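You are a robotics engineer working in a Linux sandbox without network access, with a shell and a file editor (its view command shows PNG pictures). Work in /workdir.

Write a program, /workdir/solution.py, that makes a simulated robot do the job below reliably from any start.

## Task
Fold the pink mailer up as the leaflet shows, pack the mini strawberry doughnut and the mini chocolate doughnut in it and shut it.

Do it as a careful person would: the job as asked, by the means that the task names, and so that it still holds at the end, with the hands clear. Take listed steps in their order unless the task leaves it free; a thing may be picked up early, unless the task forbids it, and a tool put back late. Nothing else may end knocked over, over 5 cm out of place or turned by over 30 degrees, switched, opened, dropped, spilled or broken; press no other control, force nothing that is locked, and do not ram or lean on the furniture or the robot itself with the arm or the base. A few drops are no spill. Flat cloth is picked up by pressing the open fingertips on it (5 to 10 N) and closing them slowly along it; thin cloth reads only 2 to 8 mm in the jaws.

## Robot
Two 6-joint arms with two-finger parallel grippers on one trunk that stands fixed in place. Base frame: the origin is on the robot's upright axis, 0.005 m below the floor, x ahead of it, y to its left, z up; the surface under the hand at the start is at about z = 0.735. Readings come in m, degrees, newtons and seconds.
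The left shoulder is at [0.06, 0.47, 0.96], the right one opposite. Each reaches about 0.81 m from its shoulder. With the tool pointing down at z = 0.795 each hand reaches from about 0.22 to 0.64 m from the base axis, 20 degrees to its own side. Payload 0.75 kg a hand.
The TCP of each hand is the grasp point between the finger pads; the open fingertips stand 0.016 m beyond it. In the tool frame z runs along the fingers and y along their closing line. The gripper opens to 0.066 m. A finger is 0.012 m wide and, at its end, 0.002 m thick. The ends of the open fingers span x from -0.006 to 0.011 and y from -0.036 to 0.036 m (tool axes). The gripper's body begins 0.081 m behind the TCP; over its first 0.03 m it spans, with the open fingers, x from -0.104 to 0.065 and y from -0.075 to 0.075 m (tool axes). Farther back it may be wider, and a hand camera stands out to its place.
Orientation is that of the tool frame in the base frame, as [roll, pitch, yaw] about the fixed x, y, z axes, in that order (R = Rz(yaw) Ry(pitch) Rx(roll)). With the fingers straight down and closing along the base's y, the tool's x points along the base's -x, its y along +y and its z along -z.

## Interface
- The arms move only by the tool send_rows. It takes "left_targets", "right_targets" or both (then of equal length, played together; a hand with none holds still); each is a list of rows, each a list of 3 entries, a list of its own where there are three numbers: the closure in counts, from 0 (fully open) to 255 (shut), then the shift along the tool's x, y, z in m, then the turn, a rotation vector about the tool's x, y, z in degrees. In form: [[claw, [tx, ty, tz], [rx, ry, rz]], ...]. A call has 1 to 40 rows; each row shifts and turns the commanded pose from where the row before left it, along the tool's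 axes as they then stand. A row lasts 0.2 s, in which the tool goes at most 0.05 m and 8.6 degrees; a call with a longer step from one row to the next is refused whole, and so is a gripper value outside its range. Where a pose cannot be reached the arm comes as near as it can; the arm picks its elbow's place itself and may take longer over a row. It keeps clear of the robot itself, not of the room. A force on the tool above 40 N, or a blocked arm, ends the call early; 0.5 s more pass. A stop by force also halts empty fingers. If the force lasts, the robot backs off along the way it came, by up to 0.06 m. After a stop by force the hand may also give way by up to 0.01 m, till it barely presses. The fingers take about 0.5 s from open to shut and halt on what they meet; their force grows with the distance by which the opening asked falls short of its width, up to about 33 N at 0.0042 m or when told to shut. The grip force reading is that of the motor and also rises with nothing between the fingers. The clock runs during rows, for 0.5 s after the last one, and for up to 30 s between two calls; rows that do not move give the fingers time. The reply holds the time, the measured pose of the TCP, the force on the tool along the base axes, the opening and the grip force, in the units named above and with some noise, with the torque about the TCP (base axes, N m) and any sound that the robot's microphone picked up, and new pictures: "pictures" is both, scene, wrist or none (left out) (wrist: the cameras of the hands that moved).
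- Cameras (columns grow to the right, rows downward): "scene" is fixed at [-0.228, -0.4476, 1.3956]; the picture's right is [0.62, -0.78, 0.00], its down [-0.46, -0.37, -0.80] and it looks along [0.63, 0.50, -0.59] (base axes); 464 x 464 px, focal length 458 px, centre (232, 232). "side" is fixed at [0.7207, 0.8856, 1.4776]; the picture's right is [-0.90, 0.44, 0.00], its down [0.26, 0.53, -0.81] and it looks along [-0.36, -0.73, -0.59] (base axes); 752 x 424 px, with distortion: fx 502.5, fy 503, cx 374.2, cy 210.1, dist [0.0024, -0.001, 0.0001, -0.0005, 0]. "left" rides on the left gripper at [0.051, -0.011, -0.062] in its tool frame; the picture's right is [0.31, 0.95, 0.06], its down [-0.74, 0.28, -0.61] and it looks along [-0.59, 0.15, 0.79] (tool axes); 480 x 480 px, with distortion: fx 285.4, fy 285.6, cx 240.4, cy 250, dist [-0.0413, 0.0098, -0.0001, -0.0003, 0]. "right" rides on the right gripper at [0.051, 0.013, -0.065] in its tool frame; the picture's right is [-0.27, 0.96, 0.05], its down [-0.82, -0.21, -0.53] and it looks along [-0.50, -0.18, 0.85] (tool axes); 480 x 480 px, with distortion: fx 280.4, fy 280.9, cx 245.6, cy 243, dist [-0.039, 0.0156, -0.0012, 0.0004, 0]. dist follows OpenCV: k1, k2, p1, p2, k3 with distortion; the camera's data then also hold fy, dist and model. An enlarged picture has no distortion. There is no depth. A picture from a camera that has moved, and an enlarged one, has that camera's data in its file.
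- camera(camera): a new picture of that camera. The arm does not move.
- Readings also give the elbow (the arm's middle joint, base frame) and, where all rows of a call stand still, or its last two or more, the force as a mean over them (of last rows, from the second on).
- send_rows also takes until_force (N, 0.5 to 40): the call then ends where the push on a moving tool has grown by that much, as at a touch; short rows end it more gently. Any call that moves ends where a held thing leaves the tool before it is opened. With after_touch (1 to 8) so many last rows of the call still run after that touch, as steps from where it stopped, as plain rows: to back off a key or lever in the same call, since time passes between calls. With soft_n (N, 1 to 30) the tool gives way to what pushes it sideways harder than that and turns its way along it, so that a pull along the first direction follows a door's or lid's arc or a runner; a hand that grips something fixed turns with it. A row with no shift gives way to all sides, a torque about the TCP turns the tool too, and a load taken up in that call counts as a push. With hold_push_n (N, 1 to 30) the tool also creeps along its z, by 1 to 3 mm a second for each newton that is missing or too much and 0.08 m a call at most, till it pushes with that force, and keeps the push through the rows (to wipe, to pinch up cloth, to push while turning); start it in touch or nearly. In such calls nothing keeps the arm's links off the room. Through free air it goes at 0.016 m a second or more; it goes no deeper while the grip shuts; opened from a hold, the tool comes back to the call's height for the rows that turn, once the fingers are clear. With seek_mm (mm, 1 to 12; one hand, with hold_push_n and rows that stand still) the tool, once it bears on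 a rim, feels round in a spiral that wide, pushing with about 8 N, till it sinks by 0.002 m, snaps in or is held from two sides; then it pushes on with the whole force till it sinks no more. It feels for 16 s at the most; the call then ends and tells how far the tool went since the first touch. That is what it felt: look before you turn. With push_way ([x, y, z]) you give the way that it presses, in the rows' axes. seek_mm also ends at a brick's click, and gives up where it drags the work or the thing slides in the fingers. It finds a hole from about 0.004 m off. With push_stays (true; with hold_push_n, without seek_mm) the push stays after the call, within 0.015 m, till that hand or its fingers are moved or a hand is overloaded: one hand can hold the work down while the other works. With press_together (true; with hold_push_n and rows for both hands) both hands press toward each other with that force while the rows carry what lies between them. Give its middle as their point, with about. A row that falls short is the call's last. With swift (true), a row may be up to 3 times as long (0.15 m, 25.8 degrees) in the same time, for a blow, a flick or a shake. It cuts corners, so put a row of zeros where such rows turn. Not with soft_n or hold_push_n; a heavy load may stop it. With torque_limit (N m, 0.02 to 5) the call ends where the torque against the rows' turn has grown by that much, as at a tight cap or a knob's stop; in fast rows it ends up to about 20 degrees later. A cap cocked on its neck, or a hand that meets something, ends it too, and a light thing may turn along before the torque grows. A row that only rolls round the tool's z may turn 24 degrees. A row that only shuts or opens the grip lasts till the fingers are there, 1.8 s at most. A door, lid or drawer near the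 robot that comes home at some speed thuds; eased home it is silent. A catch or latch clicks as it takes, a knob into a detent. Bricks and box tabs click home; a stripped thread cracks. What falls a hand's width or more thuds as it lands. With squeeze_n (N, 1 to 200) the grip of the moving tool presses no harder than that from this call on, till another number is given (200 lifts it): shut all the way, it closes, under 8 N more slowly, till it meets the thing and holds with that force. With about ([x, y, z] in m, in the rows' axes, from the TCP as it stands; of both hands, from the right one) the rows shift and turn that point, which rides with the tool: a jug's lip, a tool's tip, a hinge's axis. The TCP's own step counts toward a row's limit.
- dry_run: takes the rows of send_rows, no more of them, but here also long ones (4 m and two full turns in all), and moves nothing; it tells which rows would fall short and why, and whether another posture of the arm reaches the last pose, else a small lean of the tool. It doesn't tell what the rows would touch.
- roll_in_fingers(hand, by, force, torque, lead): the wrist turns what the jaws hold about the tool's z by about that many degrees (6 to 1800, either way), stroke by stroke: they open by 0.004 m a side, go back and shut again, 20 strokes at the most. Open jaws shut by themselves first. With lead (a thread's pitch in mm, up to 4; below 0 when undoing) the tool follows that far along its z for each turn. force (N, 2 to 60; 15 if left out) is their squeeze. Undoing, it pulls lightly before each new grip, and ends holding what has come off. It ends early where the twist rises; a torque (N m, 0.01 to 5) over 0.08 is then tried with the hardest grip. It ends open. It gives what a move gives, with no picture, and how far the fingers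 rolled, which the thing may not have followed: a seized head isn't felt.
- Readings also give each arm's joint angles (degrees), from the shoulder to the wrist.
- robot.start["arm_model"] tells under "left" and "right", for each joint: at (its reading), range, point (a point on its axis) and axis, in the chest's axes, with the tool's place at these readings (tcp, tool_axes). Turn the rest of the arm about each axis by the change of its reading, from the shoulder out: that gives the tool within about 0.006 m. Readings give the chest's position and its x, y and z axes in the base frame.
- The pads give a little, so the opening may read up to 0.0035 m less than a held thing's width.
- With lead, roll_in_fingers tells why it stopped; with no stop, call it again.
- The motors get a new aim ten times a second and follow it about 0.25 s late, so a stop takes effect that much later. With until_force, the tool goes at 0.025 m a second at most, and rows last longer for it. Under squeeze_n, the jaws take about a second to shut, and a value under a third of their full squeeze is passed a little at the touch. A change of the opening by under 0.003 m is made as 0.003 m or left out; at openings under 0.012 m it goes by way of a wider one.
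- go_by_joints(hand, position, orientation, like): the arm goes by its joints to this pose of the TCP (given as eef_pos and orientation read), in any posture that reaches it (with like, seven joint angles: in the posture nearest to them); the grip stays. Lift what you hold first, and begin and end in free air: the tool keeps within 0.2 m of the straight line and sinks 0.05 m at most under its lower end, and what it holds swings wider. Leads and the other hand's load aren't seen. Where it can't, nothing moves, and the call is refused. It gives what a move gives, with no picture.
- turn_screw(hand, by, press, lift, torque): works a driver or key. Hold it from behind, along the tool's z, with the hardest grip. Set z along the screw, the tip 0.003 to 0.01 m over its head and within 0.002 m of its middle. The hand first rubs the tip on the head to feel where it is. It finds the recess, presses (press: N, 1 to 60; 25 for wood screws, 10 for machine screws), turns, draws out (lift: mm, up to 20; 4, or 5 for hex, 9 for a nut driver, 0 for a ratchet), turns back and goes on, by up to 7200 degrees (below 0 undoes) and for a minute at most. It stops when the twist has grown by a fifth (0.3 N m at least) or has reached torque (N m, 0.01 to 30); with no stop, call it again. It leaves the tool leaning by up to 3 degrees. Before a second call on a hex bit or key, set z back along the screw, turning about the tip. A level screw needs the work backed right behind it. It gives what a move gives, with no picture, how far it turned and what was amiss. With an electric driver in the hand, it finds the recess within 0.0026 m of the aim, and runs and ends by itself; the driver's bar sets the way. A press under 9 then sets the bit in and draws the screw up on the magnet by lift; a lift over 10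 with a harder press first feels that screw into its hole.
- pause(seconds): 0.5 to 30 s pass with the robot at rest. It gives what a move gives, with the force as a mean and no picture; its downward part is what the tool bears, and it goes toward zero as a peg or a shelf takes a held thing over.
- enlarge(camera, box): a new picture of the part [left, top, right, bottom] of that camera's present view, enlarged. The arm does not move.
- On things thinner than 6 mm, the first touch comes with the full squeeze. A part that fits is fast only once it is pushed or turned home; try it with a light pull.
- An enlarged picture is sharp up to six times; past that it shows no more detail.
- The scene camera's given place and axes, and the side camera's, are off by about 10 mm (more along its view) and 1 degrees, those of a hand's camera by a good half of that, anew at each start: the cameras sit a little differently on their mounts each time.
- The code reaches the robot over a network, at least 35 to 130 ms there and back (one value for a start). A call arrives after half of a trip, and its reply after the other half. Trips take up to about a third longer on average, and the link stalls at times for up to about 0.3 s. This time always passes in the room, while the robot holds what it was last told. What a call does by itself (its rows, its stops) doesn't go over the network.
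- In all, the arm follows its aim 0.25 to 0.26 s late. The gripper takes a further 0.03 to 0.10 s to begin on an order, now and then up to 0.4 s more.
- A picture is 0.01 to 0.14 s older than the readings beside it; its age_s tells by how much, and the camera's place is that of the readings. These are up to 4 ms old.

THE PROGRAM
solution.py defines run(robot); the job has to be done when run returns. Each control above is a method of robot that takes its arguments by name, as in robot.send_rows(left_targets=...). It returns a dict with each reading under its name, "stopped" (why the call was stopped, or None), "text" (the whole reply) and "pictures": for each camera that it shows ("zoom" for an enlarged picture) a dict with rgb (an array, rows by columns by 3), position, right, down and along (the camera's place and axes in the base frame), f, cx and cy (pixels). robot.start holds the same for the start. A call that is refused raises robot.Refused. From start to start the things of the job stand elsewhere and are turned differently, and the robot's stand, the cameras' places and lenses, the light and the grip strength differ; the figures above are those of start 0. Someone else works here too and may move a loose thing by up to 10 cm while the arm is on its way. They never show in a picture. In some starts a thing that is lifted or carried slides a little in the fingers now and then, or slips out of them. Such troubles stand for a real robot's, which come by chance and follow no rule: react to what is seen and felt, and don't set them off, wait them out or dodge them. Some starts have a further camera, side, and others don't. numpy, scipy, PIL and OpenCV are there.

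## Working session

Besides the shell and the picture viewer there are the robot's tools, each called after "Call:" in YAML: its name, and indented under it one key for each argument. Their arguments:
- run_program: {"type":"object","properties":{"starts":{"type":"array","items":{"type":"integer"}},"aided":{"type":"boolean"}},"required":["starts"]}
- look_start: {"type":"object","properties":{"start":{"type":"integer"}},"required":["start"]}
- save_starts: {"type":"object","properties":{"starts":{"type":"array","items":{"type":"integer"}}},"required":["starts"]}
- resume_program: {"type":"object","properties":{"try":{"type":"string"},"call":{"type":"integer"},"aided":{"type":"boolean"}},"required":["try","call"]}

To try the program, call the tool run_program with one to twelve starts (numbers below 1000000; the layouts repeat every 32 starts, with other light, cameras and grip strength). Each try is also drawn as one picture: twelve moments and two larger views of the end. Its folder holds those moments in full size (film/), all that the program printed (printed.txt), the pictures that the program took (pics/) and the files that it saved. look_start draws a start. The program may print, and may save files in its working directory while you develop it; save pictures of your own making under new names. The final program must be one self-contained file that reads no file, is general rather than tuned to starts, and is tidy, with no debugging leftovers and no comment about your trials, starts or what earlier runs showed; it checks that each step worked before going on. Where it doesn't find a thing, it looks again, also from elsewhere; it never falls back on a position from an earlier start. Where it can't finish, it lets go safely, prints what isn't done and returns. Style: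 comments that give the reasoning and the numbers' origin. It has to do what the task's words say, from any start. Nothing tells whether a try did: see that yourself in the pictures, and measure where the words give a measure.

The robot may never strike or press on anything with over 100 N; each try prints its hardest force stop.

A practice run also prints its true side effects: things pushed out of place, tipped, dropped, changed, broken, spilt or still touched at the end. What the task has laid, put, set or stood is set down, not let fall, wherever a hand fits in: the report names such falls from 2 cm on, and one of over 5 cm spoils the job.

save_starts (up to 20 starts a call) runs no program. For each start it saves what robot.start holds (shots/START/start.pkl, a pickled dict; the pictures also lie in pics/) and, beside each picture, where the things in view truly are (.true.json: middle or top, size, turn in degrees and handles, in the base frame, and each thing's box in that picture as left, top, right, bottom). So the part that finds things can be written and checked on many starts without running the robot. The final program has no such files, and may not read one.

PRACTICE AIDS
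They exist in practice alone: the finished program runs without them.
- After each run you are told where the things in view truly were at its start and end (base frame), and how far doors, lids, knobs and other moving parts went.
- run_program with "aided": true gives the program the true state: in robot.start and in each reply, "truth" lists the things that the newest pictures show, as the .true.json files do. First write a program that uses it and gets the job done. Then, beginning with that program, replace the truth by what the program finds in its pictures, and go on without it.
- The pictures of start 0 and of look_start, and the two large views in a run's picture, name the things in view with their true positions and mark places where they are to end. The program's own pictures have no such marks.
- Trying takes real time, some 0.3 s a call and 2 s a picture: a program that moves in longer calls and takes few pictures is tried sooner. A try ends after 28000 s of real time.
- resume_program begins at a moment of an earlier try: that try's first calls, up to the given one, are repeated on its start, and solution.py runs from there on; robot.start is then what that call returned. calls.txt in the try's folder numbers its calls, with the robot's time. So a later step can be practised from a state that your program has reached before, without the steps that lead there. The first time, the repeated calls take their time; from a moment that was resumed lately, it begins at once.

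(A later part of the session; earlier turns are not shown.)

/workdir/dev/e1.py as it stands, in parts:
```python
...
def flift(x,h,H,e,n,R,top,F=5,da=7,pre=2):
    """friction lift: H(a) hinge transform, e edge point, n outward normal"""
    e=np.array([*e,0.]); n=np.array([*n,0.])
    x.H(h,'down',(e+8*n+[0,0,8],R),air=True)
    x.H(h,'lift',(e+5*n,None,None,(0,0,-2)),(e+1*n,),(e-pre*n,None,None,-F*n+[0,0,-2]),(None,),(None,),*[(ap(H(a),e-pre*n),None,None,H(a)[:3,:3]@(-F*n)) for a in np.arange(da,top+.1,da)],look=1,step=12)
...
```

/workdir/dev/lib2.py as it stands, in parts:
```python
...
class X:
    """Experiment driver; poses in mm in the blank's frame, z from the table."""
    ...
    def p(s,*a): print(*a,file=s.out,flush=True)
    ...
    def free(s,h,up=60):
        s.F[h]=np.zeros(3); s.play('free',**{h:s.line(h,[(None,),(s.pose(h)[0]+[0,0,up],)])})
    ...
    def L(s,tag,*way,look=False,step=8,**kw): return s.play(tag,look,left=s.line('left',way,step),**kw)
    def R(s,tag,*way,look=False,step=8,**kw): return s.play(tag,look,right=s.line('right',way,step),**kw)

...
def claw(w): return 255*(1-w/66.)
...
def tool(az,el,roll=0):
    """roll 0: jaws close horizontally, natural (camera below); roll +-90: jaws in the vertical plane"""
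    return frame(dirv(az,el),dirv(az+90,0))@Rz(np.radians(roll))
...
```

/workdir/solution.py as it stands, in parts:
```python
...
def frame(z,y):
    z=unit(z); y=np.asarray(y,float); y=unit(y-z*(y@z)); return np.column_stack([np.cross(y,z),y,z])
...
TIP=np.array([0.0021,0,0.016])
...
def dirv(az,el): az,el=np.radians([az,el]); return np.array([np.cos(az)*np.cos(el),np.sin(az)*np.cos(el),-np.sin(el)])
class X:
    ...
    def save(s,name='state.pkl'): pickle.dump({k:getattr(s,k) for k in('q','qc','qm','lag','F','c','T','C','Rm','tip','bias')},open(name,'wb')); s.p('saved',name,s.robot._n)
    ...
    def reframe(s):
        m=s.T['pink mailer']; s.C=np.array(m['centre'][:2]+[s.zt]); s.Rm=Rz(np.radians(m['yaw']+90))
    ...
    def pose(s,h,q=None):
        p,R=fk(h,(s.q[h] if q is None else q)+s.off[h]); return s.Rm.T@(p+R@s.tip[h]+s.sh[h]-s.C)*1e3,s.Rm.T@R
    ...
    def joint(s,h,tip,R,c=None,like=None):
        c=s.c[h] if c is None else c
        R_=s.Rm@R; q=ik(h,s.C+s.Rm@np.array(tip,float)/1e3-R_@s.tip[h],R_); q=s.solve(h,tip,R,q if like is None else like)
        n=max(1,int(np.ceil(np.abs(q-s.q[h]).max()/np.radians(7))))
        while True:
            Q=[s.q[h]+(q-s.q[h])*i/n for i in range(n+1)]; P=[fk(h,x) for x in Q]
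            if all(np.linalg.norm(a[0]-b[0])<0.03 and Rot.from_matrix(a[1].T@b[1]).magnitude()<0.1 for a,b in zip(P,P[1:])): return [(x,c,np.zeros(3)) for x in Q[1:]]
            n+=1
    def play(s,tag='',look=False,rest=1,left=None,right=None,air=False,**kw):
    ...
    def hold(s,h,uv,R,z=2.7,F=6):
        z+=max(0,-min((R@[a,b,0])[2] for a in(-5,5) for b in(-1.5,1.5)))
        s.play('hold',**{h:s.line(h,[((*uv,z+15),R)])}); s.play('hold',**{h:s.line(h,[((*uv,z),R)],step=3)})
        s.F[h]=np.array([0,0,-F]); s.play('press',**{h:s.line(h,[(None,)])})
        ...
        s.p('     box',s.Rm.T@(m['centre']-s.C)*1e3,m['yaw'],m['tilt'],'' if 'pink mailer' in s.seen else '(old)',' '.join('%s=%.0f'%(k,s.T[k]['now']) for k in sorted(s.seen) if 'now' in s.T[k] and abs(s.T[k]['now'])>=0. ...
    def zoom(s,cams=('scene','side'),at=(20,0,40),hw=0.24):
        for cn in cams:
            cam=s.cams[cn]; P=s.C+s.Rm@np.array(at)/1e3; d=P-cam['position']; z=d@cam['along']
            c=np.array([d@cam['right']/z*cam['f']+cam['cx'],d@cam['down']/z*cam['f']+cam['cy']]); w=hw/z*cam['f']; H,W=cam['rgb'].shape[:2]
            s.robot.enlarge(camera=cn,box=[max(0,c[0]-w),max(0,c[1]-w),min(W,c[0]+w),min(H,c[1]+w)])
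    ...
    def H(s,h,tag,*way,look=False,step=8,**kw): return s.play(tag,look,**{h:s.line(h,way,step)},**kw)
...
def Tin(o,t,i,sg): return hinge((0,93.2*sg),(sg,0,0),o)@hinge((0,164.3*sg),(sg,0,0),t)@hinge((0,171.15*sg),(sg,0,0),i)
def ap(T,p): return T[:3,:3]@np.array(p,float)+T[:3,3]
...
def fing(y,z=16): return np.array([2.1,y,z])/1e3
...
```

Call:
resume_program:
  try: "029_start12"
  call: 24
  aided: true

```text
start 12: the program crashed; ended at 62 s after 14 calls; force stops 0; side effects: gift left side is still touched; gift left inner is still touched; picture: runs/031_start12/film.png
truly, at the start (base frame, m): pink mailer middle [0.35, -0.019, 0.722], turned -85.0 degrees; mini strawberry doughnut middle [0.432, 0.297, 0.735], turned 90.0 degrees; pink mailer inside top [0.354, -0.019, 0.723], turned -85.0 degrees; mini chocolate doughnut middle [0.451, -0.253, 0.735], turned 1.0 degrees; pink mailer right outer wall middle [0.36, -0.148, 0.722], turned to -0.0 degrees (shut 90.0, open 0.0); pink mailer right front ear middle [0.278, -0.136, 0.722], turned to -0.0 degrees (shut 90.0, open 0.0); pink mailer right wall top middle [0.363, -0.186, 0.722], turned to -0.0 degrees (shut 90.0, open 0.0); pink mailer right inner wall middle [0.366, -0.224, 0.722], turned to -0.0 degrees (shut 90.0, open 0.0); pink mailer left inner wall middle [0.333, 0.186, 0.722], turned to -0.0 degrees (shut 90.0, open 0.0); pink mailer left wall top middle [0.336, 0.148, 0.722], turned to -0.0 degrees (shut 90.0, open 0.0); pink mailer right back ear middle [0.44, -0.123, 0.722], turned to 0.0 degrees (shut 90.0, open 0.0); pink mailer left outer wall middle [0.339, 0.11, 0.722], turned to -0.0 degrees (shut 90.0, open 0.0); pink mailer front wall middle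 [0.267, -0.026, 0.722], turned to -0.0 degrees (shut 90.0, open 0.0); pink mailer left front ear middle [0.26, 0.085, 0.722], turned to -0.0 degrees (shut 90.0, open 0.0); pink mailer left back ear middle [0.422, 0.098, 0.722], turned to 0.0 degrees (shut 90.0, open 0.0); pink mailer back wall middle [0.433, -0.012, 0.722], turned to -0.0 degrees (shut 90.0, open 0.0)
truly, at the end (base frame, m): pink mailer middle [0.346, -0.026, 0.722], turned -85.0 degrees; mini strawberry doughnut middle [0.432, 0.297, 0.735], turned 90.0 degrees; pink mailer inside top [0.35, -0.026, 0.724], turned -85.0 degrees; mini chocolate doughnut middle [0.451, -0.253, 0.735], turned 1.0 degrees; pink mailer left inner wall middle [0.338, 0.067, 0.765], turned to 154.0 degrees (shut 90.0, open 0.0); pink mailer left outer wall middle [0.338, 0.071, 0.758], turned to 82.4 degrees (shut 90.0, open 0.0); pink mailer left wall top middle [0.338, 0.075, 0.796], turned to 21.3 degrees (shut 90.0, open 0.0); pink mailer left back ear middle [0.418, 0.09, 0.722], turned to 0.0 degrees (shut 90.0, open 0.0); pink mailer back wall middle [0.428, -0.02, 0.722], turned to -0.0 degrees (shut 90.0, open 0.0); pink mailer left front ear middle [0.256, 0.078, 0.722], turned to 0.0 degrees (shut 90.0, open 0.0); pink mailer left lid wing middle [0.5, 0.094, 0.722], turned to 0.0 degrees (shut 90.0, open 0.0); pink mailer front wall middle [0.263, -0.033, 0.722], turned to 0.0 degrees (shut 90.0, open 0.0); pink mailer lid middle [0.51, -0.013, 0.722], turned to 0.0 degrees (shut 90.0, open 0.0); pink mailer right back ear middle [0.435, -0.13, 0.722], turned to 0.2 degrees (shut 90.0, open 0.0); pink mailer right outer wall middle [0.356, -0.155, 0.722], turned to 0.2 degrees (shut 90.0, open 0.0); pink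 mailer right lid wing middle [0.517, -0.121, 0.722], turned to 0.2 degrees (shut 90.0, open 0.0)
truly, parts that move: pink mailer right outer wall turns from 90 (shut) to 0 (open) degrees: -0 at the start, -0 to 0.2 on the way, 0.2 at the end; pink mailer right front ear turns from 90 (shut) to 0 (open) degrees: -0 at the start, -0 to 0.1 on the way, 0.1 at the end; pink mailer right wall top turns from 90 (shut) to 0 (open) degrees: -0 at the start, -0 to -0 on the way, -0 at the end; pink mailer right inner wall turns from 90 (shut) to 0 (open) degrees: -0 at the start, -0 to -0 on the way, -0 at the end; pink mailer left inner wall turns from 90 (shut) to 0 (open) degrees: -0 at the start, -0 to 154.2 on the way, 154 at the end; pink mailer left wall top turns from 90 (shut) to 0 (open) degrees: -0 at the start, -0 to 25.9 on the way, 21.3 at the end; pink mailer right back ear turns from 90 (shut) to 0 (open) degrees: 0 at the start, 0 to 0.2 on the way, 0.2 at the end; pink mailer left outer wall turns from 90 (shut) to 0 (open) degrees: -0 at the start, -0 to 93.4 on the way, 82.4 at the end
Traceback (most recent call last):
  File "solution.py", line 268, in run
    x.free('right',20); x.R('away',((38,0,120),),look=1)
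    ~~~~~~^^^^^^^^^^^^
  File "solution.py", line 147, in free
    s.F[h]=np.zeros(3); s.play('free',**{h:s.line(h,[(None,),(s.pose(h)[0]+[0,0,up],)])})
                        ~~~~~~^^^^^^^^^^^^^^^^^^^^^^^^^^^^^^^^^^^^^^^^^^^^^^^^^^^^^^^^^^^
  File "solution.py", line 121, in play
    r=s.robot.send_rows(**{h+'_targets':v[i:i+40] for h,v in rows.items()},pictures='both' if look and i+40>=n else 'none',**kw); s.last=r
Refused: row 1 steps farther than a row can; nothing moved
```

```bash
cd /workdir; dev/last 6 300
```

```text
/workdir/runs/031_start12
hold #2 l at[2 92 28] e[5.3 4.7 1] w4.8 | box [0 0 1.5] -85.0 0 Lin=154 Lout=91 Ltop=26
press #5 r at[42 90 80] e[0 0.4 0.8] w0.0 | box [-5.2 -2.6 1.5] -85.0 0 Lin=154 Lout=90 Ltop=26
loose #9 l at[-3 88 28] e[-0 1.1 1.3] w14.6 | box [-5.6 -6.5 1.5] -85.0 0 Lin=153 Lout=81 Ltop=20
press #10 r at[40 82 64] e[-1.9 -6.7 -13.3] w0.0 | box [-5.6 -6.5 1.5] -85.0 0 Lin=154 Lout=82 Ltop=21
press #11 r at[36 74 46] e[-6.1 -12.9 -27.7] w0.0 | box [-5.6 -6.5 1.5] -85.0 0 Lin=154 Lout=82 Ltop=21
press #12 r at[34 65 28] e[-8 -21.9 -43.6] w0.0 | box [-5.6 -6.5 1.5] -85.0 0 Lin=154 Lout=82 Ltop=21
```

```bash
cd /workdir; (cat dev/e1.py dev/e2.py; cat <<'E'
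def run(robot):
  x=X(robot,12,'029_start12/pinch.pkl')
  try:
    x.L('hold',((1,90,27),),look=1,squeeze_n=4,rest=5)
    x.free('right',40)
    x.R('go',((30,-40,90),tool(100,40)),((40,60,95),tool(106,22)),((36,100,90),),air=True)
    x.R('press',((36,100,79),),look=2)
    x.R('press',((36,99,77),None,None,(0,-1,-5)),look=1,rest=3)
    x.R('press',((36,97,74),None,None,(0,-2,-10)),look=1,rest=3)
    x.R('press',((36,97,72),None,None,(0,-3,-15)),look=2,rest=3)
    x.R('press',(None,None,None,(0,-1,-7)),(None,None,None,O),((36,97,95),),((38,0,120),),look=1)
    x.L('open',(None,None,claw(40),O),rest=4,look=1)
    x.L('out',((0,90,110),),look=2)
  except Exception as e: x.p(repr(e))
E
) | dev/mk
```

```text
(no output)
```

Call:
resume_program:
  try: "029_start12"
  call: 24
  aided: true

```text
start 12: the program ran to its end; ended at 70 s after 17 calls; force stops 0; side effects: none; picture: runs/032_start12/film.png
truly, at the start (base frame, m): pink mailer middle [0.35, -0.019, 0.722], turned -85.0 degrees; mini strawberry doughnut middle [0.432, 0.297, 0.735], turned 90.0 degrees; pink mailer inside top [0.354, -0.019, 0.723], turned -85.0 degrees; mini chocolate doughnut middle [0.451, -0.253, 0.735], turned 1.0 degrees; pink mailer right outer wall middle [0.36, -0.148, 0.722], turned to -0.0 degrees (shut 90.0, open 0.0); pink mailer right front ear middle [0.278, -0.136, 0.722], turned to -0.0 degrees (shut 90.0, open 0.0); pink mailer right wall top middle [0.363, -0.186, 0.722], turned to -0.0 degrees (shut 90.0, open 0.0); pink mailer right inner wall middle [0.366, -0.224, 0.722], turned to -0.0 degrees (shut 90.0, open 0.0); pink mailer left inner wall middle [0.333, 0.186, 0.722], turned to -0.0 degrees (shut 90.0, open 0.0); pink mailer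 left wall top middle [0.336, 0.148, 0.722], turned to -0.0 degrees (shut 90.0, open 0.0); pink mailer right back ear middle [0.44, -0.123, 0.722], turned to 0.0 degrees (shut 90.0, open 0.0); pink mailer left outer wall middle [0.339, 0.11, 0.722], turned to -0.0 degrees (shut 90.0, open 0.0); pink mailer front wall middle [0.267, -0.026, 0.722], turned to -0.0 degrees (shut 90.0, open 0.0); pink mailer left front ear middle [0.26, 0.085, 0.722], turned to -0.0 degrees (shut 90.0, open 0.0); pink mailer left back ear middle [0.422, 0.098, 0.722], turned to 0.0 degrees (shut 90.0, open 0.0); pink mailer back wall middle [0.433, -0.012, 0.722], turned to -0.0 degrees (shut 90.0, open 0.0)
truly, at the end (base frame, m): pink mailer middle [0.344, -0.027, 0.722], turned -85.0 degrees; mini strawberry doughnut middle [0.432, 0.297, 0.735], turned 90.0 degrees; pink mailer inside top [0.348, -0.027, 0.723], turned -85.0 degrees; mini chocolate doughnut middle [0.451, -0.253, 0.735], turned 1.0 degrees; pink mailer left inner wall middle [0.335, 0.079, 0.797], turned to 93.6 degrees (shut 90.0, open 0.0); pink mailer left wall top middle [0.333, 0.11, 0.782], turned to 12.9 degrees (shut 90.0, open 0.0); pink mailer left outer wall middle [0.335, 0.087, 0.75], turned to 52.7 degrees (shut 90.0, open 0.0); pink mailer back wall middle [0.427, -0.021, 0.722], turned to -0.0 degrees (shut 90.0, open 0.0); pink mailer left back ear middle [0.416, 0.09, 0.722], turned to 0.0 degrees (shut 90.0, open 0.0); pink mailer left front ear middle [0.254, 0.077, 0.722], turned to -0.0 degrees (shut 90.0, open 0.0); pink mailer right back ear middle [0.434, -0.131, 0.722], turned to 0.9 degrees (shut 90.0, open 0.0); pink mailer lid middle [0.508, -0.014, 0.722], turned to 0.0 degrees (shut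 90.0, open 0.0); pink mailer front wall middle [0.261, -0.034, 0.722], turned to -0.0 degrees (shut 90.0, open 0.0); pink mailer right outer wall middle [0.354, -0.156, 0.722], turned to 0.5 degrees (shut 90.0, open 0.0); pink mailer left lid wing middle [0.498, 0.093, 0.722], turned to -0.0 degrees (shut 90.0, open 0.0); pink mailer right lid wing middle [0.515, -0.122, 0.722], turned to 1.2 degrees (shut 90.0, open 0.0)
truly, parts that move: pink mailer right outer wall turns from 90 (shut) to 0 (open) degrees: -0 at the start, -0 to 0.5 on the way, 0.5 at the end; pink mailer right front ear turns from 90 (shut) to 0 (open) degrees: -0 at the start, -0 to 0.1 on the way, 0.1 at the end; pink mailer right wall top turns from 90 (shut) to 0 (open) degrees: -0 at the start, -0 to -0 on the way, -0 at the end; pink mailer right inner wall turns from 90 (shut) to 0 (open) degrees: -0 at the start, -0 to -0 on the way, -0 at the end; pink mailer left inner wall turns from 90 (shut) to 0 (open) degrees: -0 at the start, -0 to 154.1 on the way, 93.6 at the end; pink mailer left wall top turns from 90 (shut) to 0 (open) degrees: -0 at the start, -0 to 26.3 on the way, 12.9 at the end; pink mailer right back ear turns from 90 (shut) to 0 (open) degrees: 0 at the start, 0 to 0.9 on the way, 0.9 at the end; pink mailer left outer wall turns from 90 (shut) to 0 (open) degrees: -0 at the start, -0 to 93.4 on the way, 52.7 at the end
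```

```bash
cd /workdir; dev/last 6 300
```

```text
/workdir/runs/032_start12
hold #2 l at[2 93 25] e[1.3 3.1 -2.3] w5.9 | box [0 0 1.5] -85.0 0 Lin=154 Lout=89 Ltop=26
press #5 r at[42 100 86] e[6.4 -0.2 6.6] w0.0 | box [-1.1 -0.9 1.5] -85.0 0 Lin=154 Lout=87 Ltop=26
press #9 r at[42 100 85] e[6.1 0.5 8.1] w0.0 | box [-1.1 -0.9 1.5] -85.0 0 Lin=154 Lout=87 Ltop=26
press #10 r at[42 96 85] e[5.6 -0.8 10.9] w0.0 | box [-2 0.2 1.5] -86.0 0 Lin=154 Lout=90 Ltop=26
press #11 r at[42 95 85] e[5.6 -2.1 12.7] w0.0 | box [-3 0.3 1.5] -87.0 0 Lin=154 Lout=91 Ltop=26
press #14 r at[34 2 119] e[-3.9 2.4 -1.5] w0.0 | box [-5.2 -2.6 1.5] -87.0 0 Lin=154 Lout=86 Ltop=26
open #15 l at[1 92 26] e[0.1 1.7 -0.6] w40.3 | box [-5.2 -2.6 1.5] -87.0 0 Lin=143 Lout=71 Ltop=16
out #16 l at[-1 94 100] e[-1.4 4.1 -10.1] w40.3 | box [-7.7 -7.4 1.5] -85.0 0 Lin=94 Lout=53 Ltop=13 Rbe=1 Rout=0 Rwing=1
```

```bash
cd /workdir; cat > dev/e3.py <<'E'
def side2(x,h,g,sg):
    RS=frame(dirv(-90*sg,84),[0,1,0]); x.tip[h]=fing(33*sg); x.tip[g]=TIP
    RH=tool(80*sg,62)
    x.play('over',**{h:x.joint(h,(0,252*sg,60),RS,0),g:x.joint(g,(0,-60*sg,60),RH,255)},air=True)
    x.hold(g,(0,-60*sg),RH,F=14)
    flift(x,h,lambda a:Tin(0,a*.5,a*.5,sg),(25,240.7*sg),(0,sg),RS,70,F=5,pre=2)
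    x.H(h,'off',(None,None,None,O),((0,250*sg,90),),look=1)
    x.tip[h]=fing(0); x.reframe()
    Re=lambda el:frame(dirv(-90*sg,el),[0,1,0])
    def Lo(p,el,w): return np.array(p)-Re(el)[:,1]*sg*w/2,Re(el),claw(w)
    x.H(h,'under',Lo((0,255*sg,30),32,66),Lo((0,250*sg,6),32,66),Lo((0,205*sg,6),32,66),look=1)
    x.H(h,'in',Lo((0,185*sg,25),30,66),Lo((0,168*sg,33),30,66),Lo(ap(Tin(25,0,0,sg),(0,164.5*sg,0)),35,66),look=2)
    x.H(h,'shut',Lo(ap(Tin(25,0,0,sg),(0,164.5*sg,0)),38,10),Lo(ap(Tin(25,0,0,sg),(0,164.5*sg,1.35)),40,0),look=1,step=3,rest=4)
    for o,el in((20,65),(15,90),(10,112)):
        x.H(h,'turn',Lo(ap(Tin(o,0,0,sg),(0,164.3*sg,1.35))-Re(el)[:,2]*1.5,el,0),look=1+(el>100),rest=1+15*(el>100))
    x.H(h,'back',Lo(ap(Tin(10,0,0,sg),(0,164.3*sg,3)),80,0),(None,None,claw(30)),rest=3,look=1)
    x.H(h,'out',(x.pose(h)[0]-Re(80)[:,2]*100,),look=2); x.save('creased.pkl')
    def S(o,t,i,s,el,w=0,f=0):
        T=Tin(o,t,i,sg)
        return ap(T,(0,(171.15+s)*sg,-1))+Re(el)[:,1]*sg*w/2,Re(el),claw(w),T[:3,2]*f
    x.H(h,'round',((0,240*sg,110),Re(50)),Lo((0,230*sg,3),30,66),Lo((0,200*sg,3),30,66),look=1)
    x.H(h,'up',S(10,60,15,42,28,66,1),S(30,60,15,42,28,66,1),look=1)
    x.H(h,'up',S(55,65,15,40,28,66,1),look=1)
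    x.H(h,'up',S(80,80,15,40,40,66,2),look=2)
    x.H(h,'up',S(90,90,22,40,55,50,2),S(90,90,40,42,65,43,2),look=1,step=4)
    x.H(h,'up',S(90,90,60,44,80,33,2),look=1,step=4)
    x.H(h,'up',S(90,90,80,46,90,19,1),look=2,step=4,rest=3)
    x.H(h,'pinch',((0,90*sg,27),None,255,O),look=2,step=4,rest=5)
    x.save('pinch.pkl')
    x.H(h,'open',(None,None,claw(40),O),rest=4,look=1)
    x.H(h,'out',((0,90*sg,110),),look=2)
E
(cat dev/e1.py dev/e3.py; cat <<'E'
def run(robot):
  x=X(robot,12)
  try: side2(x,'left','right',1)
  except Exception as e: x.p(repr(e))
E
) | dev/mk; sed -i "s/def zoom(s,cams=('scene','side'),at=(20,0,40),hw=0.24)/def zoom(s,cams=('scene',),at=(0,130,50),hw=0.15)/" solution.py
```

```text
(no output)
```

Call:
run_program:
  starts: [12]
  aided: true

```text
start 12: the program ran to its end; ended at 73 s after 34 calls; force stops 0; side effects: gift is still touched; picture: runs/033_start12/film.png
truly, at the start (base frame, m): pink mailer middle [0.35, -0.019, 0.722], turned -85.0 degrees; mini strawberry doughnut middle [0.432, 0.297, 0.735], turned 90.0 degrees; pink mailer inside top [0.354, -0.019, 0.723], turned -85.0 degrees; mini chocolate doughnut middle [0.451, -0.253, 0.735], turned 1.0 degrees; pink mailer right outer wall middle [0.36, -0.148, 0.722], turned to -0.0 degrees (shut 90.0, open 0.0); pink mailer right front ear middle [0.278, -0.136, 0.722], turned to -0.0 degrees (shut 90.0, open 0.0); pink mailer right wall top middle [0.363, -0.186, 0.722], turned to -0.0 degrees (shut 90.0, open 0.0); pink mailer right inner wall middle [0.366, -0.224, 0.722], turned to -0.0 degrees (shut 90.0, open 0.0); pink mailer left inner wall middle [0.333, 0.186, 0.722], turned to -0.0 degrees (shut 90.0, open 0.0); pink mailer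 left wall top middle [0.336, 0.148, 0.722], turned to -0.0 degrees (shut 90.0, open 0.0); pink mailer right back ear middle [0.44, -0.123, 0.722], turned to 0.0 degrees (shut 90.0, open 0.0); pink mailer left outer wall middle [0.339, 0.11, 0.722], turned to -0.0 degrees (shut 90.0, open 0.0); pink mailer front wall middle [0.267, -0.026, 0.722], turned to -0.0 degrees (shut 90.0, open 0.0); pink mailer left front ear middle [0.26, 0.085, 0.722], turned to -0.0 degrees (shut 90.0, open 0.0); pink mailer left back ear middle [0.422, 0.098, 0.722], turned to 0.0 degrees (shut 90.0, open 0.0); pink mailer back wall middle [0.433, -0.012, 0.722], turned to -0.0 degrees (shut 90.0, open 0.0)
truly, at the end (base frame, m): pink mailer middle [0.352, -0.02, 0.722], turned -85.0 degrees; mini strawberry doughnut middle [0.432, 0.297, 0.735], turned 90.0 degrees; pink mailer inside top [0.356, -0.02, 0.723], turned -85.0 degrees; mini chocolate doughnut middle [0.451, -0.253, 0.735], turned 1.0 degrees; pink mailer right outer wall middle [0.362, -0.149, 0.722], turned to 0.0 degrees (shut 90.0, open 0.0); pink mailer right back ear middle [0.442, -0.124, 0.722], turned to 0.0 degrees (shut 90.0, open 0.0); pink mailer left inner wall middle [0.339, 0.134, 0.774], turned to 26.5 degrees (shut 90.0, open 0.0); pink mailer right front ear middle [0.279, -0.137, 0.722], turned to 0.0 degrees (shut 90.0, open 0.0); pink mailer right wall top middle [0.365, -0.187, 0.722], turned to -0.0 degrees (shut 90.0, open 0.0); pink mailer back wall middle [0.435, -0.013, 0.722], turned to -0.0 degrees (shut 90.0, open 0.0); pink mailer front wall middle [0.269, -0.027, 0.722], turned to 0.0 degrees (shut 90.0, open 0.0); pink mailer left outer wall middle [0.342, 0.108, 0.728], turned to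 9.8 degrees (shut 90.0, open 0.0); pink mailer left wall top middle [0.339, 0.143, 0.737], turned to 70.8 degrees (shut 90.0, open 0.0); pink mailer right inner wall middle [0.368, -0.225, 0.722], turned to -0.0 degrees (shut 90.0, open 0.0); pink mailer left back ear middle [0.424, 0.097, 0.722], turned to 0.0 degrees (shut 90.0, open 0.0); pink mailer left front ear middle [0.262, 0.084, 0.722], turned to 0.0 degrees (shut 90.0, open 0.0)
truly, parts that move: pink mailer right outer wall turns from 90 (shut) to 0 (open) degrees: -0 at the start, -0 to -0 on the way, 0 at the end; pink mailer right front ear turns from 90 (shut) to 0 (open) degrees: -0 at the start, -0 to -0 on the way, 0 at the end; pink mailer right wall top turns from 90 (shut) to 0 (open) degrees: -0 at the start, -0 to -0 on the way, -0 at the end; pink mailer right inner wall turns from 90 (shut) to 0 (open) degrees: -0 at the start, -0 to -0 on the way, -0 at the end; pink mailer left inner wall turns from 90 (shut) to 0 (open) degrees: -0 at the start, -0 to 56.5 on the way, 26.5 at the end; pink mailer left wall top turns from 90 (shut) to 0 (open) degrees: -0 at the start, -0.8 to 121.2 on the way, 70.8 at the end; pink mailer right back ear turns from 90 (shut) to 0 (open) degrees: 0 at the start, 0 to 0 on the way, 0 at the end; pink mailer left outer wall turns from 90 (shut) to 0 (open) degrees: -0 at the start, -0 to 24.6 on the way, 9.8 at the end
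```

```bash
cd /workdir; dev/last 4 380
```

```text
/workdir/runs/033_start12
lift #9 l at[24 197 67] e[-0.6 2.4 -1.5] w66.1 | box [1 -0.1 1.5] -85.0 0 Lin=56 Ltop=12
off #10 l at[1 249 89] e[0.6 -1.5 -0.6] w66.1 | box [1 -0.1 1.5] -85.0 0 Lin=25 Ltop=-1
under #11 l at[0 188 32] e[0.1 0.7 -1.9] w66.1 | box [0 0 1.5] -85.0 0 Lin=25 Ltop=-1
in #12 l at[2 148 52] e[2.2 8.3 -5.2] w66.1 | box [0 0 1.5] -85.0 0 Lin=27 Lout=19 Ltop=2
shut #14 l at[-1 158 31] e[-0.9 -0.1 -0.9] w2.2 | box [0.9 -1.1 1.5] -85.0 0 Lin=12 Lout=25 Ltop=10
turn #15 l at[-1 159 28] e[-0.9 -1.5 1.2] w2.2 | box [-0.1 -1 1.5] -85.0 0 Lin=12 Lout=22 Ltop=36
turn #16 l at[-1 162 21] e[-0.9 0.1 0.1] w2.5 | box [-0.1 -1 1.5] -85.0 0 Lin=16 Lout=16 Ltop=64
turn #17 l at[-0 163 18] e[-0 0.1 2.8] w3.1 | box [0.9 -1.1 1.5] -85.0 0 Lin=27 Lout=12 Ltop=80
back #19 l at[0 163 14] e[0.3 -0 -1] w30.2 | box [0.9 -1.1 1.5] -85.0 0 Lin=19 Lout=9 Ltop=45
out #20 l at[-1 181 113] e[-0.5 0.9 -0.7] w30.2 | box [0.9 -1.1 1.5] -85.0 0 Lin=19 Lout=9 Ltop=45
saved creased.pkl 21
round #22 l at[4 188 30] e[4.1 4.7 -1.6] w65.5 | box [0.9 -1.1 1.5] -85.0 0 Lin=26 Lout=11 Ltop=48
up #23 l at[0 162 54] e[0.1 0.2 -1.5] w65.8 | box [0.9 -1.1 1.5] -85.0 0 Lin=34 Lout=12 Ltop=62
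up #24 l at[0 121 65] e[0.2 1.2 -1.7] w65.8 | box [0.9 -1.1 1.5] -85.0 0 Lin=38 Lout=11 Ltop=105
up #25 l at[-1 82 50] e[-0.8 1.4 -3.9] w65.8 | box [0.9 -1.1 1.5] -85.0 0 Lin=45 Lout=10 Ltop=121
up #27 l at[-0 75 36] e[-0.2 2.9 -2.7] w43.4 | box [0.9 -1.1 1.5] -85.0 0 Lin=45 Lout=7 Ltop=120
up #28 l at[0 83 30] e[0.5 4.2 -2.6] w32.8 | box [0.9 -1.1 1.5] -85.0 0 Lin=44 Lout=6 Ltop=119
up #29 l at[1 88 27] e[0.7 2.2 -0.5] w19.0 | box [0.9 -1.1 1.5] -85.0 0 Lin=44 Lout=7 Ltop=120
pinch #31 l at[0 89 27] e[0.4 -0.8 -0.4] w0.0 | box [0.9 -1.1 1.5] -85.0 0 Lin=44 Lout=8 Ltop=121
saved pinch.pkl 32
open #33 l at[0 90 28] e[0.1 -0.3 0.6] w40.0 | box [0.9 -1.1 1.5] -85.0 0 Lin=43 Lout=5 Ltop=118
out #34 l at[1 91 109] e[1.1 1.2 -1.4] w40.0 | box [0.9 -1.1 1.5] -85.0 0 Lin=26 Lout=10 Ltop=71
```

```bash
cd /workdir; cat > dev/e4.py <<'E'
def side3(x,h,g,sg):
    Re=lambda el:frame(dirv(-90*sg,el),[0,1,0])
    def Lo(p,el,w): return np.array(p)-Re(el)[:,1]*sg*w/2,Re(el),claw(w)
    def S(o,t,i,s,el,w=0,f=0):
        T=Tin(o,t,i,sg)
        return ap(T,(0,(171.15+s)*sg,-1))+Re(el)[:,1]*sg*w/2,Re(el),claw(w),T[:3,2]*f
    W=lambda o,r,el,w=0:Lo(ap(Tin(o,0,0,sg),(0,(93.2+r)*sg,-1.5)),el,w)
    x.H(h,'round',((0,240*sg,110),Re(50),255),((0,200*sg,4),Re(42)),((0,152*sg,4),),look=1)
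    x.H(h,'up',W(20,55,35),W(40,55,30),W(60,55,28),W(80,55,28),W(100,55,28),look=1,rest=10)
    x.H(h,'off',((0,190*sg,50),),(None,None,0),look=1,rest=3)
    x.H(h,'up',W(45,45,25,66),W(60,45,25,66),look=1)
    x.H(h,'up',W(85,42,35,66),look=2)
    x.H(h,'up',S(90,90,22,40,55,50,2),S(90,90,40,42,65,43,2),look=1,step=4)
    x.H(h,'up',S(90,90,60,44,80,33,2),look=1,step=4)
    x.H(h,'up',S(90,90,80,46,90,19,1),look=2,step=4,rest=3)
    x.H(h,'pinch',((0,90*sg,27),None,255,O),look=2,step=4,rest=5)
    x.save('pinch.pkl')
    x.H(h,'open',(None,None,claw(40),O),rest=4,look=1)
    x.H(h,'out',((0,90*sg,110),),look=2)
E
(cat dev/e1.py dev/e4.py; cat <<'E'
def run(robot):
  x=X(robot,12,'033_start12/creased.pkl')
  try: side3(x,'left','right',1)
  except Exception as e: x.p(repr(e))
E
) | dev/mk; sed -i "s/def zoom(s,cams=('scene','side'),at=(20,0,40),hw=0.24)/def zoom(s,cams=('scene',),at=(0,130,50),hw=0.15)/" solution.py
```

```text
(no output)
```

Call:
resume_program:
  try: "033_start12"
  call: 21
  aided: true

```text
start 12: the program ran to its end; ended at 85 s after 16 calls; force stops 1, the hardest at 52 N; side effects: none; picture: runs/034_start12/film.png
truly, at the start (base frame, m): pink mailer middle [0.35, -0.019, 0.722], turned -85.0 degrees; mini strawberry doughnut middle [0.432, 0.297, 0.735], turned 90.0 degrees; pink mailer inside top [0.354, -0.019, 0.723], turned -85.0 degrees; mini chocolate doughnut middle [0.451, -0.253, 0.735], turned 1.0 degrees; pink mailer right outer wall middle [0.36, -0.148, 0.722], turned to -0.0 degrees (shut 90.0, open 0.0); pink mailer right front ear middle [0.278, -0.136, 0.722], turned to -0.0 degrees (shut 90.0, open 0.0); pink mailer right wall top middle [0.363, -0.186, 0.722], turned to -0.0 degrees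 (shut 90.0, open 0.0); pink mailer right inner wall middle [0.366, -0.224, 0.722], turned to -0.0 degrees (shut 90.0, open 0.0); pink mailer left inner wall middle [0.333, 0.186, 0.722], turned to -0.0 degrees (shut 90.0, open 0.0); pink mailer left wall top middle [0.336, 0.148, 0.722], turned to -0.0 degrees (shut 90.0, open 0.0); pink mailer right back ear middle [0.44, -0.123, 0.722], turned to 0.0 degrees (shut 90.0, open 0.0); pink mailer left outer wall middle [0.339, 0.11, 0.722], turned to -0.0 degrees (shut 90.0, open 0.0); pink mailer front wall middle [0.267, -0.026, 0.722], turned to -0.0 degrees (shut 90.0, open 0.0); pink mailer left front ear middle [0.26, 0.085, 0.722], turned to -0.0 degrees (shut 90.0, open 0.0); pink mailer left back ear middle [0.422, 0.098, 0.722], turned to 0.0 degrees (shut 90.0, open 0.0); pink mailer back wall middle [0.433, -0.012, 0.722], turned to -0.0 degrees (shut 90.0, open 0.0)
truly, at the end (base frame, m): pink mailer middle [0.335, -0.099, 0.722], turned -86.0 degrees; mini strawberry doughnut middle [0.432, 0.297, 0.735], turned 90.0 degrees; pink mailer inside top [0.339, -0.099, 0.723], turned -86.0 degrees; mini chocolate doughnut middle [0.461, -0.261, 0.735], turned 17.0 degrees; pink mailer back wall middle [0.418, -0.094, 0.722], turned to 0.0 degrees (shut 90.0, open 0.0); pink mailer left inner wall middle [0.324, 0.072, 0.774], turned to 26.3 degrees (shut 90.0, open 0.0); pink mailer front wall middle [0.252, -0.105, 0.722], turned to 0.0 degrees (shut 90.0, open 0.0); pink mailer left back ear middle [0.409, 0.016, 0.722], turned to 0.0 degrees (shut 90.0, open 0.0); pink mailer left wall top middle [0.324, 0.065, 0.737], turned to 45.7 degrees (shut 90.0, open 0.0); pink mailer left outer wall middle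 [0.326, 0.029, 0.728], turned to 10.0 degrees (shut 90.0, open 0.0); pink mailer right back ear middle [0.423, -0.205, 0.722], turned to 0.2 degrees (shut 90.0, open 0.0); pink mailer lid middle [0.499, -0.089, 0.722], turned to 0.0 degrees (shut 90.0, open 0.0); pink mailer right outer wall middle [0.343, -0.228, 0.722], turned to 0.0 degrees (shut 90.0, open 0.0); pink mailer left front ear middle [0.246, 0.006, 0.722], turned to 0.0 degrees (shut 90.0, open 0.0); pink mailer right front ear middle [0.261, -0.215, 0.722], turned to 0.2 degrees (shut 90.0, open 0.0); pink mailer left lid wing middle [0.491, 0.019, 0.722], turned to 0.0 degrees (shut 90.0, open 0.0)
truly, parts that move: pink mailer right outer wall turns from 90 (shut) to 0 (open) degrees: -0 at the start, -0 to -0 on the way, 0 at the end; pink mailer right front ear turns from 90 (shut) to 0 (open) degrees: -0 at the start, -0 to 0.2 on the way, 0.2 at the end; pink mailer right wall top turns from 90 (shut) to 0 (open) degrees: -0 at the start, -0 to -0 on the way, -0 at the end; pink mailer right inner wall turns from 90 (shut) to 0 (open) degrees: -0 at the start, -0 to -0 on the way, -0 at the end; pink mailer left inner wall turns from 90 (shut) to 0 (open) degrees: -0 at the start, -0 to 56.5 on the way, 26.3 at the end; pink mailer left wall top turns from 90 (shut) to 0 (open) degrees: -0 at the start, -0.8 to 80 on the way, 45.7 at the end; pink mailer right back ear turns from 90 (shut) to 0 (open) degrees: 0 at the start, 0 to 0.2 on the way, 0.2 at the end; pink mailer left outer wall turns from 90 (shut) to 0 (open) degrees: -0 at the start, -0 to 24.6 on the way, 10 at the end
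```

```bash
cd /workdir; dev/last 4 380
```

```text
/workdir/runs/034_start12
 >> ['stopped in row 3 (left hand): the force on the tool passed its limit at 52 N (the readings are from after the stop); the commanded pose is now the measured one']
round #2 l at[1 187 29] e[0 0 0] w22.4 | box [0.9 -1.1 1.5] -85.0 0 Lin=26 Lout=9 Ltop=45
up #3 l at[3 85 59] e[2.6 -1.1 3.3] w0.0 | box [1.6 -84.5 1.5] -78.0 0 Lin=27 Lout=12 Ltop=50
off #4 l at[2 189 57] e[2.2 -1.5 6.8] w65.8 | box [1.6 -84.5 1.5] -78.0 0 Lin=26 Lout=11 Ltop=46
up #5 l at[3 103 71] e[2.5 -1.3 2.6] w65.8 | box [1.6 -84.5 1.5] -78.0 0 Lin=26 Lout=11 Ltop=46
up #6 l at[1 79 73] e[1.1 -1.6 3.5] w65.8 | box [1.6 -84.5 1.5] -78.0 0 Lin=26 Lout=11 Ltop=46
up #9 l at[1 74 40] e[0.7 1.4 1.3] w42.0 | box [1.6 -84.5 1.5] -78.0 0 Lin=26 Lout=11 Ltop=46
up #10 l at[3 81 35] e[2.9 2.5 2.5] w32.2 | box [1.6 -84.5 1.5] -78.0 0 Lin=26 Lout=11 Ltop=46
up #11 l at[4 86 32] e[3.9 0.5 4.1] w19.3 | box [1.6 -84.5 1.5] -78.0 0 Lin=26 Lout=11 Ltop=46
pinch #13 l at[4 88 31] e[3.5 -2.3 3.7] w1.7 | box [-22.9 -78.3 1.5] -86.0 0 Lin=29 Lout=10 Ltop=51
saved pinch.pkl 14
open #15 l at[4 88 31] e[3.5 -2.3 3.7] w39.8 | box [-22.9 -78.3 1.5] -86.0 0 Lin=26 Lout=10 Ltop=46
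out #16 l at[3 90 115] e[2.7 -0.3 4.8] w39.8 | box [-22.9 -78.3 1.5] -86.0 0 Lin=26 Lout=10 Ltop=46
```

```bash
cd /workdir; cut -c1-60 runs/033_start12/calls.txt | sed -n '1,3p;11,24p'
```

```text
1 0.8 s go_by_joints
2 1.7 s go_by_joints
3 6.9 s send_rows
11 28.5 s send_rows
12 28.6 s enlarge
13 32.5 s send_rows
14 34.3 s send_rows
15 36.2 s send_rows
16 41.1 s send_rows
17 41.2 s enlarge
18 44.2 s send_rows
19 47.7 s send_rows
20 47.9 s enlarge
21 53.3 s send_rows
22 55.4 s send_rows
23 57.4 s send_rows
24 59.5 s send_rows
```

Call:
resume_program:
  try: "033_start12"
  call: 20
  aided: true

```text
start 12: the program ran to its end; ended at 88 s after 17 calls; force stops 0; side effects: gift is still touched; picture: runs/035_start12/film.png
truly, at the start (base frame, m): pink mailer middle [0.35, -0.019, 0.722], turned -85.0 degrees; mini strawberry doughnut middle [0.432, 0.297, 0.735], turned 90.0 degrees; pink mailer inside top [0.354, -0.019, 0.723], turned -85.0 degrees; mini chocolate doughnut middle [0.451, -0.253, 0.735], turned 1.0 degrees; pink mailer right outer wall middle [0.36, -0.148, 0.722], turned to -0.0 degrees (shut 90.0, open 0.0); pink mailer right front ear middle [0.278, -0.136, 0.722], turned to -0.0 degrees (shut 90.0, open 0.0); pink mailer right wall top middle [0.363, -0.186, 0.722], turned to -0.0 degrees (shut 90.0, open 0.0); pink mailer right inner wall middle [0.366, -0.224, 0.722], turned to -0.0 degrees (shut 90.0, open 0.0); pink mailer left inner wall middle [0.333, 0.186, 0.722], turned to -0.0 degrees (shut 90.0, open 0.0); pink mailer left wall top middle [0.336, 0.148, 0.722], turned to -0.0 degrees (shut 90.0, open 0.0); pink mailer right back ear middle [0.44, -0.123, 0.722], turned to 0.0 degrees (shut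 90.0, open 0.0); pink mailer left outer wall middle [0.339, 0.11, 0.722], turned to -0.0 degrees (shut 90.0, open 0.0); pink mailer front wall middle [0.267, -0.026, 0.722], turned to -0.0 degrees (shut 90.0, open 0.0); pink mailer left front ear middle [0.26, 0.085, 0.722], turned to -0.0 degrees (shut 90.0, open 0.0); pink mailer left back ear middle [0.422, 0.098, 0.722], turned to 0.0 degrees (shut 90.0, open 0.0); pink mailer back wall middle [0.433, -0.012, 0.722], turned to -0.0 degrees (shut 90.0, open 0.0)
truly, at the end (base frame, m): pink mailer middle [0.354, -0.022, 0.722], turned -86.0 degrees; mini strawberry doughnut middle [0.432, 0.297, 0.735], turned 90.0 degrees; pink mailer inside top [0.358, -0.022, 0.723], turned -86.0 degrees; mini chocolate doughnut middle [0.451, -0.253, 0.735], turned 1.0 degrees; pink mailer left inner wall middle [0.346, 0.086, 0.803], turned to 34.3 degrees (shut 90.0, open 0.0); pink mailer right outer wall middle [0.363, -0.151, 0.722], turned to 0.0 degrees (shut 90.0, open 0.0); pink mailer left wall top middle [0.343, 0.115, 0.78], turned to 59.8 degrees (shut 90.0, open 0.0); pink mailer right back ear middle [0.443, -0.126, 0.722], turned to 0.0 degrees (shut 90.0, open 0.0); pink mailer right front ear middle [0.281, -0.138, 0.722], turned to 0.0 degrees (shut 90.0, open 0.0); pink mailer left outer wall middle [0.345, 0.094, 0.749], turned to 50.0 degrees (shut 90.0, open 0.0); pink mailer right wall top middle [0.366, -0.189, 0.722], turned to -0.0 degrees (shut 90.0, open 0.0); pink mailer back wall middle [0.437, -0.016, 0.722], turned to 0.0 degrees (shut 90.0, open 0.0); pink mailer front wall middle [0.271, -0.028, 0.722], turned to 0.0 degrees (shut 90.0, open 0.0); pink mailer right inner wall middle [0.369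, -0.227, 0.722], turned to -0.0 degrees (shut 90.0, open 0.0); pink mailer left front ear middle [0.264, 0.083, 0.722], turned to 0.0 degrees (shut 90.0, open 0.0); pink mailer left back ear middle [0.427, 0.095, 0.722], turned to 0.0 degrees (shut 90.0, open 0.0)
truly, parts that move: pink mailer right outer wall turns from 90 (shut) to 0 (open) degrees: -0 at the start, -0 to -0 on the way, 0 at the end; pink mailer right front ear turns from 90 (shut) to 0 (open) degrees: -0 at the start, -0 to -0 on the way, 0 at the end; pink mailer right wall top turns from 90 (shut) to 0 (open) degrees: -0 at the start, -0 to -0 on the way, -0 at the end; pink mailer right inner wall turns from 90 (shut) to 0 (open) degrees: -0 at the start, -0 to -0 on the way, -0 at the end; pink mailer left inner wall turns from 90 (shut) to 0 (open) degrees: -0 at the start, -0 to 69.3 on the way, 34.3 at the end; pink mailer left wall top turns from 90 (shut) to 0 (open) degrees: -0 at the start, -0.8 to 109.2 on the way, 59.8 at the end; pink mailer right back ear turns from 90 (shut) to 0 (open) degrees: 0 at the start, 0 to 0 on the way, 0 at the end; pink mailer left outer wall turns from 90 (shut) to 0 (open) degrees: -0 at the start, -0 to 95.2 on the way, 50 at the end
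```

```bash
cd /workdir; dev/last 4 380
```

```text
/workdir/runs/035_start12
round #2 l at[1 161 1] e[0.8 9 -3.4] w0.0 | box [0.9 -1.1 1.5] -85.0 0 Lin=20 Lout=7 Ltop=60
up #3 l at[1 88 54] e[1.4 1.3 -1.9] w0.0 | box [2.7 -3.3 1.5] -86.0 0 Lin=20 Lout=95 Ltop=45
off #4 l at[-1 190 49] e[-0.7 -0.2 -1.3] w66.1 | box [2.7 -3.3 1.5] -86.0 0 Lin=20 Lout=49 Ltop=44
up #5 l at[-0 106 68] e[-0.3 1.8 -1.1] w66.1 | box [2.7 -3.3 1.5] -86.0 0 Lin=26 Lout=64 Ltop=49
up #6 l at[0 83 69] e[0.4 2 -1.2] w66.1 | box [2.7 -3.3 1.5] -86.0 0 Lin=28 Lout=76 Ltop=51
up #10 l at[1 75 37] e[0.6 2.8 -1.4] w43.4 | box [2.7 -3.3 1.5] -86.0 0 Lin=45 Lout=87 Ltop=90
up #11 l at[1 83 30] e[1.1 4.6 -2.4] w31.4 | box [2.7 -3.3 1.5] -86.0 0 Lin=49 Lout=78 Ltop=105
up #12 l at[1 86 30] e[1 0.1 2.2] w20.7 | box [2.7 -3.3 1.5] -86.0 0 Lin=56 Lout=83 Ltop=109
pinch #14 l at[1 87 30] e[0.8 -3.4 2.9] w18.2 | box [2.7 -3.3 1.5] -86.0 0 Lin=69 Lout=83 Ltop=99
saved pinch.pkl 15
open #16 l at[1 88 30] e[1.1 -2.2 3] w40.3 | box [2.7 -3.3 1.5] -86.0 0 Lin=57 Lout=73 Ltop=99
out #17 l at[1 92 108] e[0.7 1.8 -2.4] w40.3 | box [2.7 -3.3 1.5] -86.0 0 Lin=34 Lout=50 Ltop=60
```

```bash
cd /workdir; tail -5 runs/035_start12/calls.txt; (cat dev/e1.py dev/e4.py; cat <<'E'
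def run(robot):
  x=X(robot,12,'035_start12/pinch.pkl')
  try:
    x.L('soft',((0,88,28),),squeeze_n=5,rest=5,look=1)
    x.L('up',((0,88,32),None,None,(0,0,3)),look=1)
    x.L('up',((0,88,36),None,None,(0,0,6)),look=1)
    x.L('up',((0,88,42),None,None,(0,0,8)),look=2)
    x.L('mid',((0,88,40),None,None,O),look=1)
    x.L('down',((0,88,34),None,None,(0,0,-8)),look=1)
    x.L('down',((0,88,30),None,None,(0,0,-10)),look=2); x.save('down.pkl')
    x.L('down',(None,None,None,O),look=1)
    x.L('open',(None,None,claw(40),O),rest=4,look=1)
    x.L('out',((0,90,110),),look=2)
  except Exception as e: x.p(repr(e))
E
) | dev/mk; sed -i "s/def zoom(s,cams=('scene','side'),at=(20,0,40),hw=0.24)/def zoom(s,cams=('scene',),at=(0,90,40),hw=0.1)/" solution.py
```

```text
33 78.2 s send_rows
34 78.3 s enlarge
35 84.8 s send_rows
36 87.9 s send_rows
37 88.0 s enlarge
```

Call:
resume_program:
  try: "035_start12"
  call: 34
  aided: true

```text
start 12: the program ran to its end; ended at 95 s after 15 calls; force stops 0; side effects: gift is still touched; picture: runs/036_start12/film.png
truly, at the start (base frame, m): pink mailer middle [0.35, -0.019, 0.722], turned -85.0 degrees; mini strawberry doughnut middle [0.432, 0.297, 0.735], turned 90.0 degrees; pink mailer inside top [0.354, -0.019, 0.723], turned -85.0 degrees; mini chocolate doughnut middle [0.451, -0.253, 0.735], turned 1.0 degrees; pink mailer right outer wall middle [0.36, -0.148, 0.722], turned to -0.0 degrees (shut 90.0, open 0.0); pink mailer right front ear middle [0.278, -0.136, 0.722], turned to -0.0 degrees (shut 90.0, open 0.0); pink mailer right wall top middle [0.363, -0.186, 0.722], turned to -0.0 degrees (shut 90.0, open 0.0); pink mailer right inner wall middle [0.366, -0.224, 0.722], turned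 to -0.0 degrees (shut 90.0, open 0.0); pink mailer left inner wall middle [0.333, 0.186, 0.722], turned to -0.0 degrees (shut 90.0, open 0.0); pink mailer left wall top middle [0.336, 0.148, 0.722], turned to -0.0 degrees (shut 90.0, open 0.0); pink mailer right back ear middle [0.44, -0.123, 0.722], turned to 0.0 degrees (shut 90.0, open 0.0); pink mailer left outer wall middle [0.339, 0.11, 0.722], turned to -0.0 degrees (shut 90.0, open 0.0); pink mailer front wall middle [0.267, -0.026, 0.722], turned to -0.0 degrees (shut 90.0, open 0.0); pink mailer left front ear middle [0.26, 0.085, 0.722], turned to -0.0 degrees (shut 90.0, open 0.0); pink mailer left back ear middle [0.422, 0.098, 0.722], turned to 0.0 degrees (shut 90.0, open 0.0); pink mailer back wall middle [0.433, -0.012, 0.722], turned to -0.0 degrees (shut 90.0, open 0.0)
truly, at the end (base frame, m): pink mailer middle [0.354, -0.022, 0.722], turned -86.0 degrees; mini strawberry doughnut middle [0.432, 0.297, 0.735], turned 90.0 degrees; pink mailer inside top [0.358, -0.021, 0.723], turned -86.0 degrees; mini chocolate doughnut middle [0.451, -0.253, 0.735], turned 1.0 degrees; pink mailer left inner wall middle [0.347, 0.084, 0.798], turned to 43.7 degrees (shut 90.0, open 0.0); pink mailer right outer wall middle [0.363, -0.15, 0.722], turned to 0.6 degrees (shut 90.0, open 0.0); pink mailer left wall top middle [0.344, 0.116, 0.78], turned to 59.9 degrees (shut 90.0, open 0.0); pink mailer right back ear middle [0.443, -0.126, 0.722], turned to 1.4 degrees (shut 90.0, open 0.0); pink mailer right front ear middle [0.281, -0.138, 0.722], turned to 1.4 degrees (shut 90.0, open 0.0); pink mailer left outer wall middle [0.346, 0.094, 0.749], turned to 50.1 degrees (shut 90.0, open 0.0); pink mailer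 right wall top middle [0.366, -0.189, 0.723], turned to -0.0 degrees (shut 90.0, open 0.0); pink mailer back wall middle [0.437, -0.016, 0.722], turned to -0.0 degrees (shut 90.0, open 0.0); pink mailer front wall middle [0.272, -0.027, 0.722], turned to 0.0 degrees (shut 90.0, open 0.0); pink mailer right inner wall middle [0.369, -0.227, 0.723], turned to -0.0 degrees (shut 90.0, open 0.0); pink mailer left front ear middle [0.265, 0.083, 0.722], turned to 0.0 degrees (shut 90.0, open 0.0); pink mailer left back ear middle [0.427, 0.095, 0.722], turned to 0.0 degrees (shut 90.0, open 0.0)
truly, parts that move: pink mailer right outer wall turns from 90 (shut) to 0 (open) degrees: -0 at the start, -0 to 1.9 on the way, 0.6 at the end; pink mailer right front ear turns from 90 (shut) to 0 (open) degrees: -0 at the start, -0 to 1.8 on the way, 1.4 at the end; pink mailer right wall top turns from 90 (shut) to 0 (open) degrees: -0 at the start, -0 to -0 on the way, -0 at the end; pink mailer right inner wall turns from 90 (shut) to 0 (open) degrees: -0 at the start, -0 to -0 on the way, -0 at the end; pink mailer left inner wall turns from 90 (shut) to 0 (open) degrees: -0 at the start, -0 to 80.1 on the way, 43.7 at the end; pink mailer left wall top turns from 90 (shut) to 0 (open) degrees: -0 at the start, -0 to 109.2 on the way, 59.9 at the end; pink mailer right back ear turns from 90 (shut) to 0 (open) degrees: 0 at the start, 0 to 1.8 on the way, 1.4 at the end; pink mailer left outer wall turns from 90 (shut) to 0 (open) degrees: -0 at the start, -0 to 95.2 on the way, 50.1 at the end
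```

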